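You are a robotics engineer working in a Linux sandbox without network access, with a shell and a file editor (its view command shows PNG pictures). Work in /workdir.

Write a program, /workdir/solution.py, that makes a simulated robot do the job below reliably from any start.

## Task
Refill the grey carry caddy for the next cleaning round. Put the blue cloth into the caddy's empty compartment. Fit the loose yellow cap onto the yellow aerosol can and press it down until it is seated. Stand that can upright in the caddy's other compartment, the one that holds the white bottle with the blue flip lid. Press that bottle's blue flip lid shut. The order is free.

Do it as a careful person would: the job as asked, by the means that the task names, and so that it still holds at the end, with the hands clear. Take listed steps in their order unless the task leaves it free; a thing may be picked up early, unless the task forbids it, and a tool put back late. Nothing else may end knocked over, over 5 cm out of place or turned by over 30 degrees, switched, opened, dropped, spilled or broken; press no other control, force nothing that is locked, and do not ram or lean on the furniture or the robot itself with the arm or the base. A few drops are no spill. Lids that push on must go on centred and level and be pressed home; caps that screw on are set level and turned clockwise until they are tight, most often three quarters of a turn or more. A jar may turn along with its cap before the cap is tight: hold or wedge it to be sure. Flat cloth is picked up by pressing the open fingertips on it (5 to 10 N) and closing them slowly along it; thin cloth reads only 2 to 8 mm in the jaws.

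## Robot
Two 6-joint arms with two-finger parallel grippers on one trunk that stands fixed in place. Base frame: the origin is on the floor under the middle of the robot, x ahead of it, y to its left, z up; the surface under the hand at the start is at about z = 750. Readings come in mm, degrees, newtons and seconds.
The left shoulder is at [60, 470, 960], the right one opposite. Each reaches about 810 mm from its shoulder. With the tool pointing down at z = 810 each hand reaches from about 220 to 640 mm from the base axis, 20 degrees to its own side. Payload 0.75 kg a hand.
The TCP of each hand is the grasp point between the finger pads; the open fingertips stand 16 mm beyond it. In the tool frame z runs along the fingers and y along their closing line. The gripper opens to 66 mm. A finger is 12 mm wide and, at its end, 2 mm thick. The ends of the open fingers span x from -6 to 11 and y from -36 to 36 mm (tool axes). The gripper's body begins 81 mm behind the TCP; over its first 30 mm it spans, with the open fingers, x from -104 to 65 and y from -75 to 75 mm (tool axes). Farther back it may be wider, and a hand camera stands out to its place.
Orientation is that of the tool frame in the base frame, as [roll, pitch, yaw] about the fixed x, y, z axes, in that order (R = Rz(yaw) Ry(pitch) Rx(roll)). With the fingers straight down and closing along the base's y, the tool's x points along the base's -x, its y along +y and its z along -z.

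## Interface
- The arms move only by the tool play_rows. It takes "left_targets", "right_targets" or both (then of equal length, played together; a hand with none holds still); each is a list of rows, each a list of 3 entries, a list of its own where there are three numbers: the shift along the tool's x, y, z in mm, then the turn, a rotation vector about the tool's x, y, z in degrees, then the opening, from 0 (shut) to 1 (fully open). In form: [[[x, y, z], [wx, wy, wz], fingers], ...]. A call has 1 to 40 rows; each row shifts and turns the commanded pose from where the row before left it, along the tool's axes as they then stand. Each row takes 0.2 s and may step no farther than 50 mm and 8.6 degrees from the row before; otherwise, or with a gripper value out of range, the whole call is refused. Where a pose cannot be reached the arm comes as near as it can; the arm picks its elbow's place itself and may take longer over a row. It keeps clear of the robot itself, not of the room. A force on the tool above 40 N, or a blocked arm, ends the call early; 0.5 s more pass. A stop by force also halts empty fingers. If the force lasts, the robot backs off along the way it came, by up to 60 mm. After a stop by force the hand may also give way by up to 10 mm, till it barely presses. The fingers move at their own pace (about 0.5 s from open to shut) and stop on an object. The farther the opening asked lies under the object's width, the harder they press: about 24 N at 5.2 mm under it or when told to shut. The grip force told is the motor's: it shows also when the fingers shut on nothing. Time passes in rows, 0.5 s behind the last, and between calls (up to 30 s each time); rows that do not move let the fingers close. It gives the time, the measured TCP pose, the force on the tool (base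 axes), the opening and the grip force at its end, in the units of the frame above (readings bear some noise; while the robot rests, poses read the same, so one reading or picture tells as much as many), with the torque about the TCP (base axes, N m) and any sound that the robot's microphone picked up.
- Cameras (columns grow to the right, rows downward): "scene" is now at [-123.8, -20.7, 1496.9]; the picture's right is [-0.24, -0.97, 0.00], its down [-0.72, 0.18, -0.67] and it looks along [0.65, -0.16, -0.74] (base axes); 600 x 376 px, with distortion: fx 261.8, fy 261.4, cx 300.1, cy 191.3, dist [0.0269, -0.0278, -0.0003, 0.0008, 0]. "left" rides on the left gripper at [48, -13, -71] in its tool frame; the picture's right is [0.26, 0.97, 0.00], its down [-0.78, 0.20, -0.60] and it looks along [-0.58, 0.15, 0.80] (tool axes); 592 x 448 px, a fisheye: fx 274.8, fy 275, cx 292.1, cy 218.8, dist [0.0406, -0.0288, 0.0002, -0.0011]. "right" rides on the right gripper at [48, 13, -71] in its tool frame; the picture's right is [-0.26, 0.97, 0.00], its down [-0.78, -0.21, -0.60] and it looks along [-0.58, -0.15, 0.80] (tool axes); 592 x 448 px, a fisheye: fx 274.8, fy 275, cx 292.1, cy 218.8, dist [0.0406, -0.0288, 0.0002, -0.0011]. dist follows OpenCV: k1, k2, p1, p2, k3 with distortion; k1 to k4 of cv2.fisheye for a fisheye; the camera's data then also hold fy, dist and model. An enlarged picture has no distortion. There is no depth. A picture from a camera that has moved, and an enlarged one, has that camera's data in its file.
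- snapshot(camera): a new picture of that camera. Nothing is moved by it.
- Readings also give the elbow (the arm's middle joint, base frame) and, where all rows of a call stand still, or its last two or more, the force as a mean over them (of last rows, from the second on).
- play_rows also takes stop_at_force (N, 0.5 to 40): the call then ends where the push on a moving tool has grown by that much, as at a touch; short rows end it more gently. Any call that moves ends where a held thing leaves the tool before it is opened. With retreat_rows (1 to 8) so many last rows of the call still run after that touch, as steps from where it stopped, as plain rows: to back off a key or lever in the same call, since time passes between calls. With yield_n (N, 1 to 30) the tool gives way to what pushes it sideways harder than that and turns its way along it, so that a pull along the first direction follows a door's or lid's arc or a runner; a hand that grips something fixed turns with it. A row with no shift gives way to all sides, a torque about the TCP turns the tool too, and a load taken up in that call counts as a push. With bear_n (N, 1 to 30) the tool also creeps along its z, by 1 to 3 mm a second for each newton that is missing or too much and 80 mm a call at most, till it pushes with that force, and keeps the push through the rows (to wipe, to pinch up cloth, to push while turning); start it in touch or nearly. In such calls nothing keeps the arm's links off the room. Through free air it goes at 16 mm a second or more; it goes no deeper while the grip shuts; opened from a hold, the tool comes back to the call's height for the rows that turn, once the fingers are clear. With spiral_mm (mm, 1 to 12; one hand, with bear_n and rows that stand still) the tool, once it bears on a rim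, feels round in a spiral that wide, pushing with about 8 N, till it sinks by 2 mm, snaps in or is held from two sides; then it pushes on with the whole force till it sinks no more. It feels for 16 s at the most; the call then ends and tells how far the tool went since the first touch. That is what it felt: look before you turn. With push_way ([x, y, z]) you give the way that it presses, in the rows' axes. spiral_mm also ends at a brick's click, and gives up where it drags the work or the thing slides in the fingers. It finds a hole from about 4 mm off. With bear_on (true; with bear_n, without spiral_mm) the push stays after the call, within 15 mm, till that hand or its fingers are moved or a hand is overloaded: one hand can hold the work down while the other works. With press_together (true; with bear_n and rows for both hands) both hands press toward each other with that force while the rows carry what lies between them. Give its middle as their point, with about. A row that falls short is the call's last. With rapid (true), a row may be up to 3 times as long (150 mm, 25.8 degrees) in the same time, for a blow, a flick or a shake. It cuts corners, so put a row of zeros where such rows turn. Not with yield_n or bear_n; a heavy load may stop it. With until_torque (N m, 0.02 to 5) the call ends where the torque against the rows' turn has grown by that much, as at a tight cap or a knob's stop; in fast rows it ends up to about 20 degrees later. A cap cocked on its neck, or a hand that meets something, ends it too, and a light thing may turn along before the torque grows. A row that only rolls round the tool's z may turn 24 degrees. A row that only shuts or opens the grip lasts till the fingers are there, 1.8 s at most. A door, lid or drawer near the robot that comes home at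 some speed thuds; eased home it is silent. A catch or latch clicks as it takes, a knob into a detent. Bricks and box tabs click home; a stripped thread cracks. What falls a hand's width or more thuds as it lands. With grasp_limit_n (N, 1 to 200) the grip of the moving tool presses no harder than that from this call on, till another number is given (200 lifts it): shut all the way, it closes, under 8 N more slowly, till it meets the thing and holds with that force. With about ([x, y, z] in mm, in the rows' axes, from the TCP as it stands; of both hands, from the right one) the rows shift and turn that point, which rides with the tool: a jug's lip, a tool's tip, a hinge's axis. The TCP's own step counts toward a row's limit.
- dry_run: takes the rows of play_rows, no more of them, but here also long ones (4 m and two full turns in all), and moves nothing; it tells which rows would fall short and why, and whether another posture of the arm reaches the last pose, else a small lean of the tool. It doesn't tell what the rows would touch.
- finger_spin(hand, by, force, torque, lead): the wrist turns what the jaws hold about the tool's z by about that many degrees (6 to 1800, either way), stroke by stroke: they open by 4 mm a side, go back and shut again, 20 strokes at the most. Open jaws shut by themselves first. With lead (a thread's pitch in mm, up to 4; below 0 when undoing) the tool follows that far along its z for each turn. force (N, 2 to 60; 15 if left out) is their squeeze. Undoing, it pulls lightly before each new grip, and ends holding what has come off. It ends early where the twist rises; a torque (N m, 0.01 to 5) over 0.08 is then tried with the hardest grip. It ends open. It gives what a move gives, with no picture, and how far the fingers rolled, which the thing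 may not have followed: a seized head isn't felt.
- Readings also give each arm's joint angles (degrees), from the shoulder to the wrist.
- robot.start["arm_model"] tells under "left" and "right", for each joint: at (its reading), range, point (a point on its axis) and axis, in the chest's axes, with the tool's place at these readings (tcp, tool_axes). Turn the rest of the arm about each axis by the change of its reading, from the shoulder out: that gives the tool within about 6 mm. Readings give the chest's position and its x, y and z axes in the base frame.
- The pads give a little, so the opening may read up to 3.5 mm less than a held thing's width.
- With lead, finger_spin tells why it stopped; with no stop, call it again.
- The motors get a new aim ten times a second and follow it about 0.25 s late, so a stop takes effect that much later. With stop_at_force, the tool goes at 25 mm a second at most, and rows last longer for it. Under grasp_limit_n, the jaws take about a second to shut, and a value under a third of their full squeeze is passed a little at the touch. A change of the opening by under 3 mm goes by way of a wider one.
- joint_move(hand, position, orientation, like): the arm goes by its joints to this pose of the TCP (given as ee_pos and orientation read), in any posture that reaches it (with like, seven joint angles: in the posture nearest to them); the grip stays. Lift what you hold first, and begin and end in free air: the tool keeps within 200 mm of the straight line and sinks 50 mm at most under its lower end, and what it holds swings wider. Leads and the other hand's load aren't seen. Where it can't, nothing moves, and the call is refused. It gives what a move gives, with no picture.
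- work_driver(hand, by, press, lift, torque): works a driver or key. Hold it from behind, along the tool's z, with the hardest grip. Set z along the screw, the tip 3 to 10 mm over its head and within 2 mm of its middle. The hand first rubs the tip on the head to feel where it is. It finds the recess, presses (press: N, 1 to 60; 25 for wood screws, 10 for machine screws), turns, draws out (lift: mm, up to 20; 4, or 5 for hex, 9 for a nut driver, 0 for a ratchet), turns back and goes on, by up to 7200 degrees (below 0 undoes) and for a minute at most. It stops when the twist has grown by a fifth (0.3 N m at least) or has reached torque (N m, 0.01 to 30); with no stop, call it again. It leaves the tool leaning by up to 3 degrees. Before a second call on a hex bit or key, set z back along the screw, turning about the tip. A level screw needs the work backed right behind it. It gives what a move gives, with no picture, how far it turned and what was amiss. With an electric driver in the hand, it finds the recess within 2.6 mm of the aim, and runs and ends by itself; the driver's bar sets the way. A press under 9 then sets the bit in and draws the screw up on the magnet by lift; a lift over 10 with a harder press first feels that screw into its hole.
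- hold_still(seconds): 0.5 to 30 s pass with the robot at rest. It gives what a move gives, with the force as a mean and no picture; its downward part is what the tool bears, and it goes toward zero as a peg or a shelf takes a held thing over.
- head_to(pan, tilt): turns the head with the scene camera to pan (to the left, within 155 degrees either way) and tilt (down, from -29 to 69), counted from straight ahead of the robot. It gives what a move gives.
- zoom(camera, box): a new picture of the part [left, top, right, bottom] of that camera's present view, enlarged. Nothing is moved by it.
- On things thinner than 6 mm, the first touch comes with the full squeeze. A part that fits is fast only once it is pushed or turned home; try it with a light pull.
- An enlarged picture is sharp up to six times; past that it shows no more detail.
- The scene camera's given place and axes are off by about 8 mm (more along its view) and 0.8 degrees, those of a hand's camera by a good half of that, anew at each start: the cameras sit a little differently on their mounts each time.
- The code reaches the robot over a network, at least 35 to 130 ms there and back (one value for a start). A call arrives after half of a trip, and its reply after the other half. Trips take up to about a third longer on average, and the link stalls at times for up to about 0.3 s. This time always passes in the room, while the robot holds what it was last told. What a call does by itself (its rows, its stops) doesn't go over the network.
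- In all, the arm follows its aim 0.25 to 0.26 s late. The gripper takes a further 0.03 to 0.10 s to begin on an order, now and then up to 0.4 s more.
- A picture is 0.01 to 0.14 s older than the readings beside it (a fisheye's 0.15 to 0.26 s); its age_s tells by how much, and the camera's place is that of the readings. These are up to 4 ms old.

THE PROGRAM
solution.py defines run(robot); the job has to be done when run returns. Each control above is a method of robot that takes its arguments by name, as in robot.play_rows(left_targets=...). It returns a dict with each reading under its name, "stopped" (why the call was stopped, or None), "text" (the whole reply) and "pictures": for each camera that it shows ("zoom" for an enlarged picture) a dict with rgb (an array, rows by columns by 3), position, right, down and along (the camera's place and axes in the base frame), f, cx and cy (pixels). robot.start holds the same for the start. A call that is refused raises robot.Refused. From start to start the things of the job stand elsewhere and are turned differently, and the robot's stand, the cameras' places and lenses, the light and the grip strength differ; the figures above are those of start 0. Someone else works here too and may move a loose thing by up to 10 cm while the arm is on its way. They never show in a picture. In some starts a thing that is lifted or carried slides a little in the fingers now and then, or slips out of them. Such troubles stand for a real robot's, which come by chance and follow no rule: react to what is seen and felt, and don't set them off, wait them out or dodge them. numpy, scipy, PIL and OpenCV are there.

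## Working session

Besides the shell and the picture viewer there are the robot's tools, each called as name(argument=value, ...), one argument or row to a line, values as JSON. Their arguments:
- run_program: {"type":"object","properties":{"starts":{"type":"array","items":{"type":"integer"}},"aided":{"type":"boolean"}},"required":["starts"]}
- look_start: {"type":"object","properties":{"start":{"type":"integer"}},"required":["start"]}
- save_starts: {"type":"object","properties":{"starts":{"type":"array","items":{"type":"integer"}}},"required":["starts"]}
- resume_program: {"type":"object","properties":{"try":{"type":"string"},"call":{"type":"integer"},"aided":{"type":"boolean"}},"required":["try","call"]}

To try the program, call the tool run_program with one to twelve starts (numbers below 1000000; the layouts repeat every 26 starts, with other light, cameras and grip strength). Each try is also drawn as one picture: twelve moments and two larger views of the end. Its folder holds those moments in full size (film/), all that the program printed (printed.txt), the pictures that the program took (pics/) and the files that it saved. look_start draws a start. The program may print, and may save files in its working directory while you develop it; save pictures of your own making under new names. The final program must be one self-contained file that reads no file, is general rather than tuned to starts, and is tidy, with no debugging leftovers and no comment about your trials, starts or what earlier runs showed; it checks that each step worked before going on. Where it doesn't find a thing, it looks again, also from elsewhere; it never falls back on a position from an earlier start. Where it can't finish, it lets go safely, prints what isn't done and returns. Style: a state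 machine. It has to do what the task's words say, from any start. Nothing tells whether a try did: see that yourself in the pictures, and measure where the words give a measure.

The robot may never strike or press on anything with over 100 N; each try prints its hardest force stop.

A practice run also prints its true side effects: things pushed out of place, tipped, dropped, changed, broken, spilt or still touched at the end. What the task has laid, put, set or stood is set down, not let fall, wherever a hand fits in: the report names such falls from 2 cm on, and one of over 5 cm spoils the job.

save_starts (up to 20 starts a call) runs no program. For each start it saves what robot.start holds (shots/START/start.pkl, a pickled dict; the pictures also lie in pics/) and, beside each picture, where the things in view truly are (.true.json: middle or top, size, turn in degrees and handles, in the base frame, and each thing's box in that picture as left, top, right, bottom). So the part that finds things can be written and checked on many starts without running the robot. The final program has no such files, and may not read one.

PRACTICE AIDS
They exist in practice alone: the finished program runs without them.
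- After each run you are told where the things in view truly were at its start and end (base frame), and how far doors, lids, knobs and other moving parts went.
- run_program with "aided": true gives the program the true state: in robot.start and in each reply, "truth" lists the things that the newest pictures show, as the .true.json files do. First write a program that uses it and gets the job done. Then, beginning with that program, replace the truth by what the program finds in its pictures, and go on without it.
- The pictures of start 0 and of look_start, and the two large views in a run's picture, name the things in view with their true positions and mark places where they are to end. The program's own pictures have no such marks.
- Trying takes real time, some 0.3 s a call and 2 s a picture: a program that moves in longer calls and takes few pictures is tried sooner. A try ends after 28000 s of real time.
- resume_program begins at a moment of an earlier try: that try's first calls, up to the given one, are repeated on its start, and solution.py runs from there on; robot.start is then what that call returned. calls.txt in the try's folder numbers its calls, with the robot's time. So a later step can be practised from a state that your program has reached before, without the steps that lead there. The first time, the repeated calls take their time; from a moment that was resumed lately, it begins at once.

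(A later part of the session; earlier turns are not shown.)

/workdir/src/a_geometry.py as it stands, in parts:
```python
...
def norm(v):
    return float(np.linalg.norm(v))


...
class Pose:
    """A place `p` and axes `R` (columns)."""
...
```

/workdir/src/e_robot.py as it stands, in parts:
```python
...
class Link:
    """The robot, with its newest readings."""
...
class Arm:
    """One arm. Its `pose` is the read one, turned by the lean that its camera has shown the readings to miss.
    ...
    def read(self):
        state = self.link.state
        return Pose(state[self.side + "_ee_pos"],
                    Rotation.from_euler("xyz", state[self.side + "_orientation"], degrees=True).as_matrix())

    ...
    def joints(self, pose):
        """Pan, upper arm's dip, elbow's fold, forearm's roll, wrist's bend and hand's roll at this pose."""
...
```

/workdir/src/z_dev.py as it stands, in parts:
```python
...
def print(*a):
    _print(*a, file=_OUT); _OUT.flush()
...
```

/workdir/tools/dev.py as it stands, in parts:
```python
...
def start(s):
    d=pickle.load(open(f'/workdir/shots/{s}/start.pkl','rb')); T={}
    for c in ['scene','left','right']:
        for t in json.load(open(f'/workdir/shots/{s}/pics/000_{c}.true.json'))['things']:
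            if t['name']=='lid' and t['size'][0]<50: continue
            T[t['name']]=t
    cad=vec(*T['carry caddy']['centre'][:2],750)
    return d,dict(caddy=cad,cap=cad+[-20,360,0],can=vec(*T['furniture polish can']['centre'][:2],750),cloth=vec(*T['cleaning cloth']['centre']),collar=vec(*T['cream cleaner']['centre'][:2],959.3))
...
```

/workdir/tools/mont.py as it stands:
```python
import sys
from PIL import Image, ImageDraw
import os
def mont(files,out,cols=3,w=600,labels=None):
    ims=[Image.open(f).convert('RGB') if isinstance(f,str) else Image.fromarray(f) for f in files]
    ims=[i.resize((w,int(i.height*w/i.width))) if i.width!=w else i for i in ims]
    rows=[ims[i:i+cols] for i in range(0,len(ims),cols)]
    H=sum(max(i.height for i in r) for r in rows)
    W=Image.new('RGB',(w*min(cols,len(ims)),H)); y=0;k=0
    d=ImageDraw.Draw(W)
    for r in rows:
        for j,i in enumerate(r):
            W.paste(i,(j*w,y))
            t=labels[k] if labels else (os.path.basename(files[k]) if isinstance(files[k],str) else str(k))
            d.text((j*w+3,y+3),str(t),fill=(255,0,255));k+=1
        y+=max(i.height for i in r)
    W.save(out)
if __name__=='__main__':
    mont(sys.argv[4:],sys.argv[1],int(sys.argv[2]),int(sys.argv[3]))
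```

View /workdir/view/a.png

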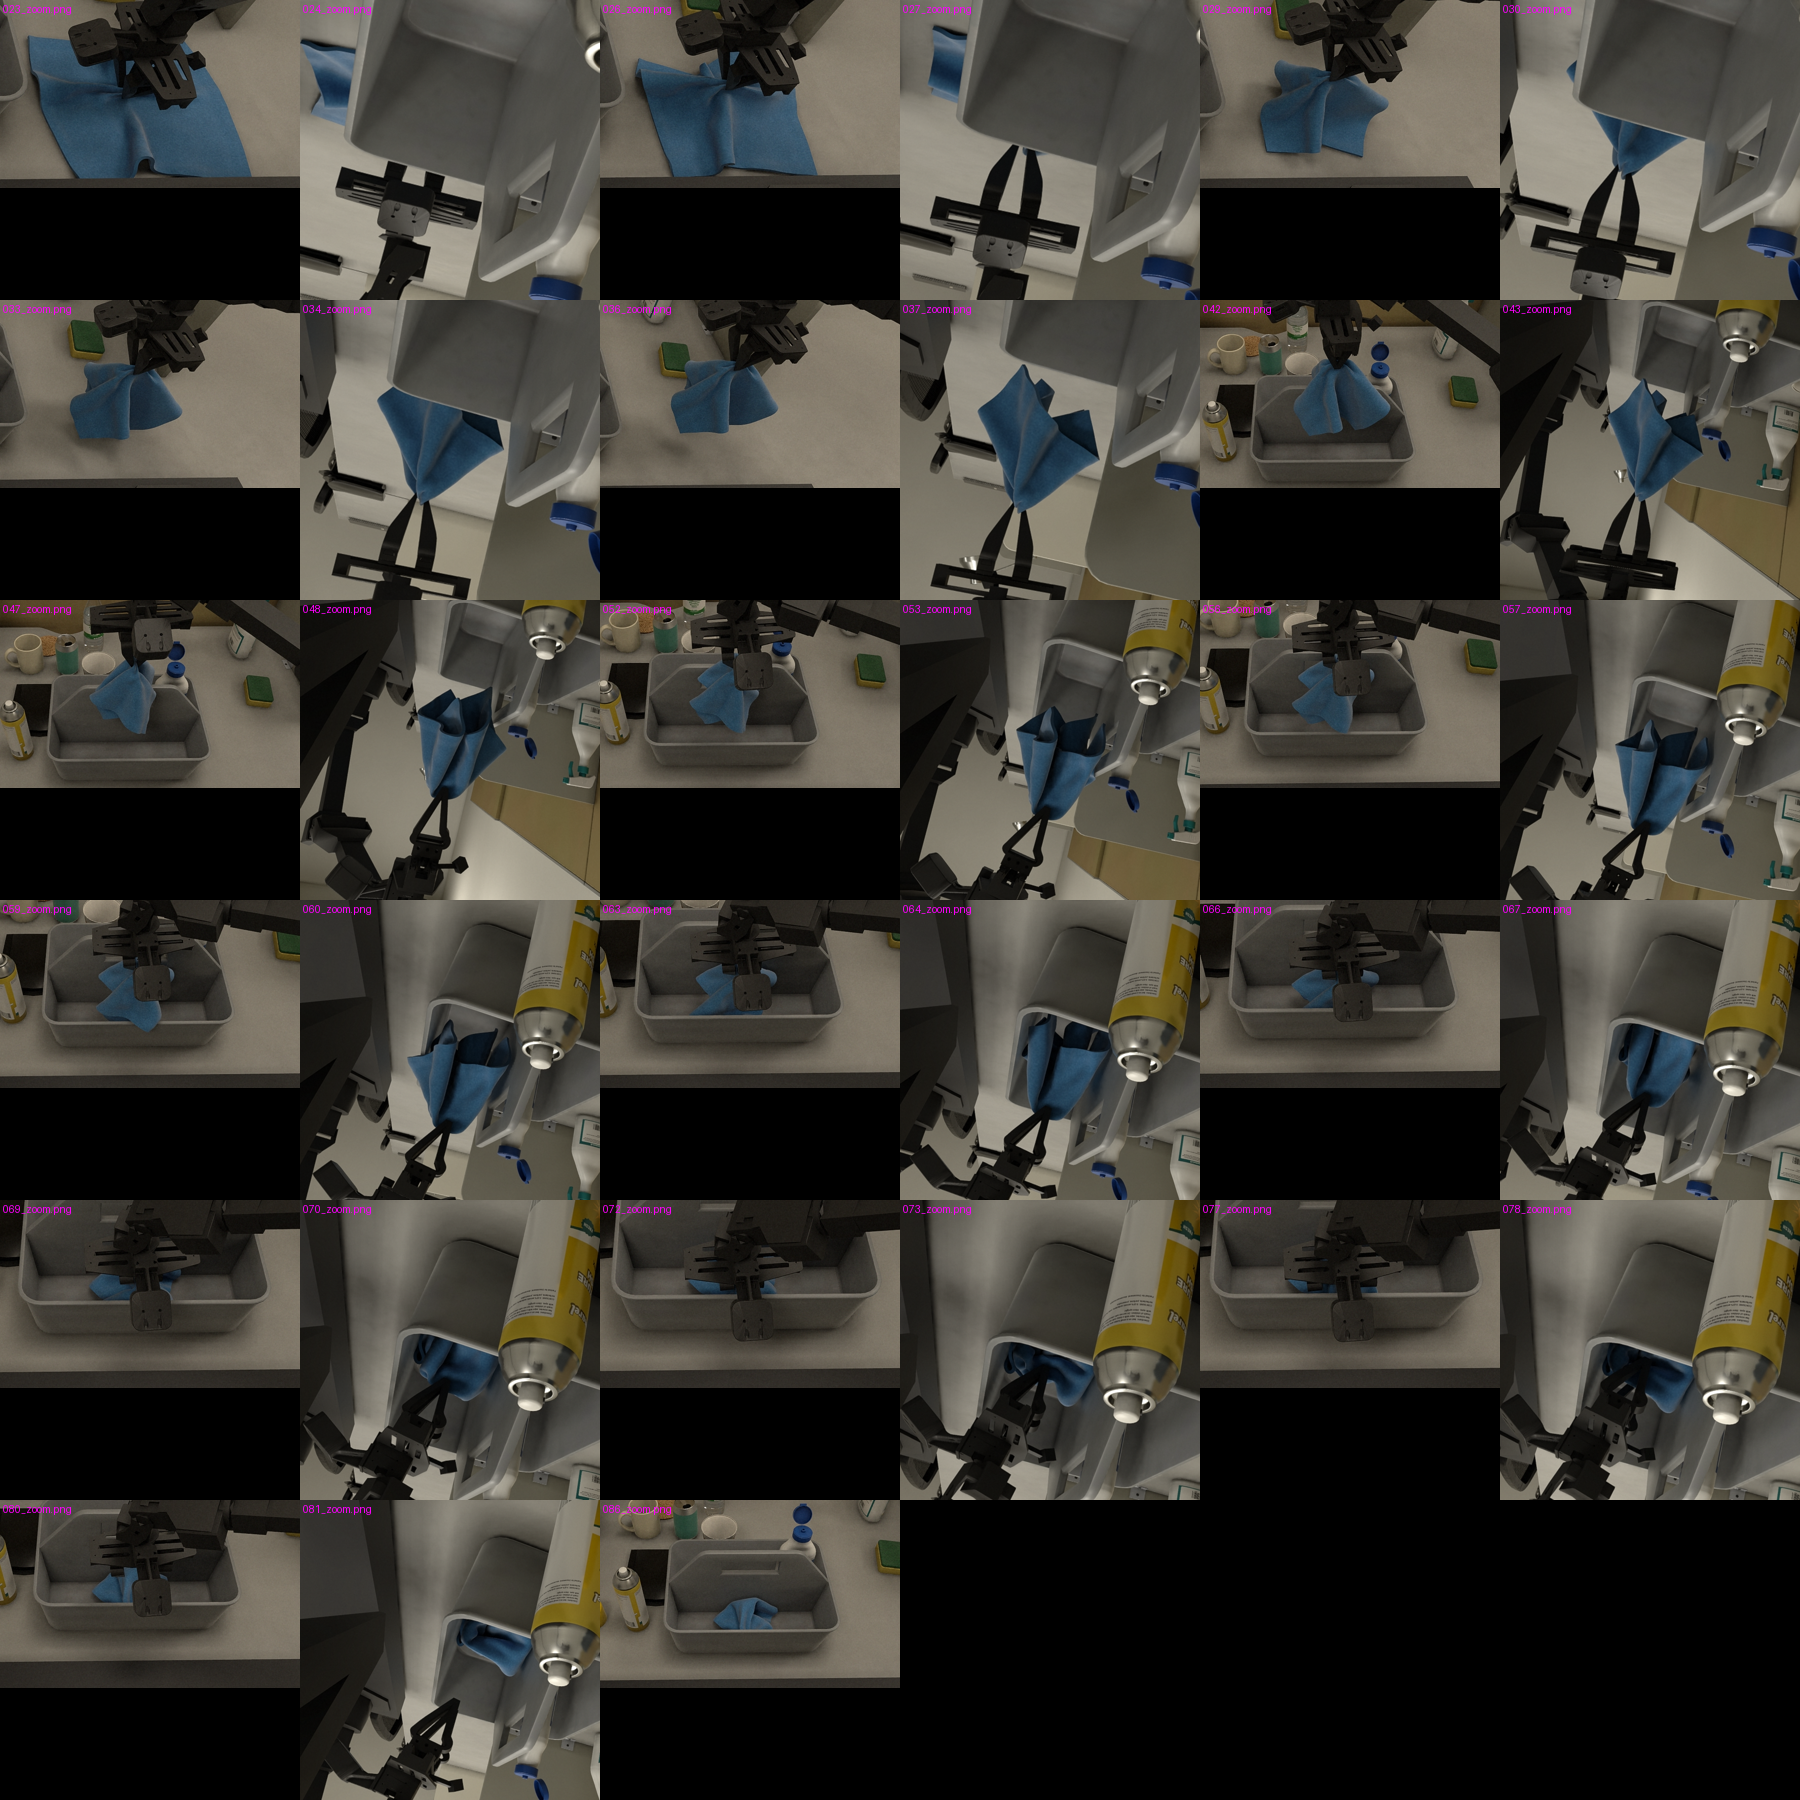

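```bash
cd /workdir && cat > tools/t11.py <<'EOF'
exec(open('/workdir/tools/dev.py').read())
import re
class FakeRobot:
    class Refused(Exception): pass
    def __init__(s,d): s.start=d
d,_=start(0); L=Link(FakeRobot(d)); A={'l':Arm(L,'left'),'r':Arm(L,'right')}
print(A['l'].upper,A['l'].fore,A['l'].hand)
rows=[]
for f in sys.argv[1:]:
  for l in open(f):
    m=re.match(r'\s+#\d+ \d+s ([lr])\d+ \[(.*?)\] \[(.*?)\] F \[(.*?)\]',l)
    if m:
        p=np.array(m[2].split(','),float); o=np.array(m[3].split(),float); F=np.array(m[4].split(),float)
        j=A[m[1]].joints(Pose(p,Rotation.from_euler('xyz',o,degrees=True).as_matrix())); rows.append((j[2],norm(F)))
rows=np.array(rows)
for a in range(25,150,5):
    k=(rows[:,0]>=a)&(rows[:,0]<a+5)
    if k.any(): print(a,k.sum(),rows[k,1].max().round(1))
EOF
python3 tools/t11.py runs/01[123]*/log.txt; cat tools/t10.py
```

```text
305.83794728581347 299.9741822224039 199.80445440480048
25 1 33.4
30 5 33.0
35 5 32.1
40 1 5.4
45 2 28.7
55 6 26.3
60 3 21.6
65 7 21.5
70 3 20.8
75 5 18.5
80 7 10.2
85 15 16.3
90 1 7.5
95 17 16.5
100 9 17.2
105 8 20.3
110 3 11.0
115 2 14.2
120 3 12.4
125 11 19.2
130 8 16.3
exec(open('/workdir/tools/dev.py').read())
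d,T=start(3)
class Rb: start=d
J=Job(Rb()); arm=J.left; cad=Pose((440,-140,750)); ob=caddy_obstacle(cad); can=Pose((0,0,750))
for gz,gap in ((146,66),(152,66)):
  print('grip z',gz)
  for tilt in (42,49,56,63,70):
    held=grasp_pose(can,gz,tool_axes(0,tilt)).inverse()@can; row=[]
    for az in (-95,-85,-75,-65,-55,-45):
        best=None
        for x in (58.5,66):
          for y in (105,118):
            A=tool_axes(az,tilt); top=carrying(held,cad.place((x,128,138)),A); down=carrying(held,cad.place((x,y,4.5)),A)
            ps=between(top,down,10,10)+between(down,down.shifted(-down.axis*70),10,10)
            room=min(ob(p.place(hand_points(arm,gap))).min() for p in ps); q=arm.joints(top); q2=arm.joints(down)
            c=(round(room),x,y,round(q[2]),round(min(q[4],q2[4])))
            if best is None or c>best: best=c
        row.append('%4d:r%3d x%d y%d f%2d b%2d'%((az,)+best))
    print(tilt,' '.join(row))
```

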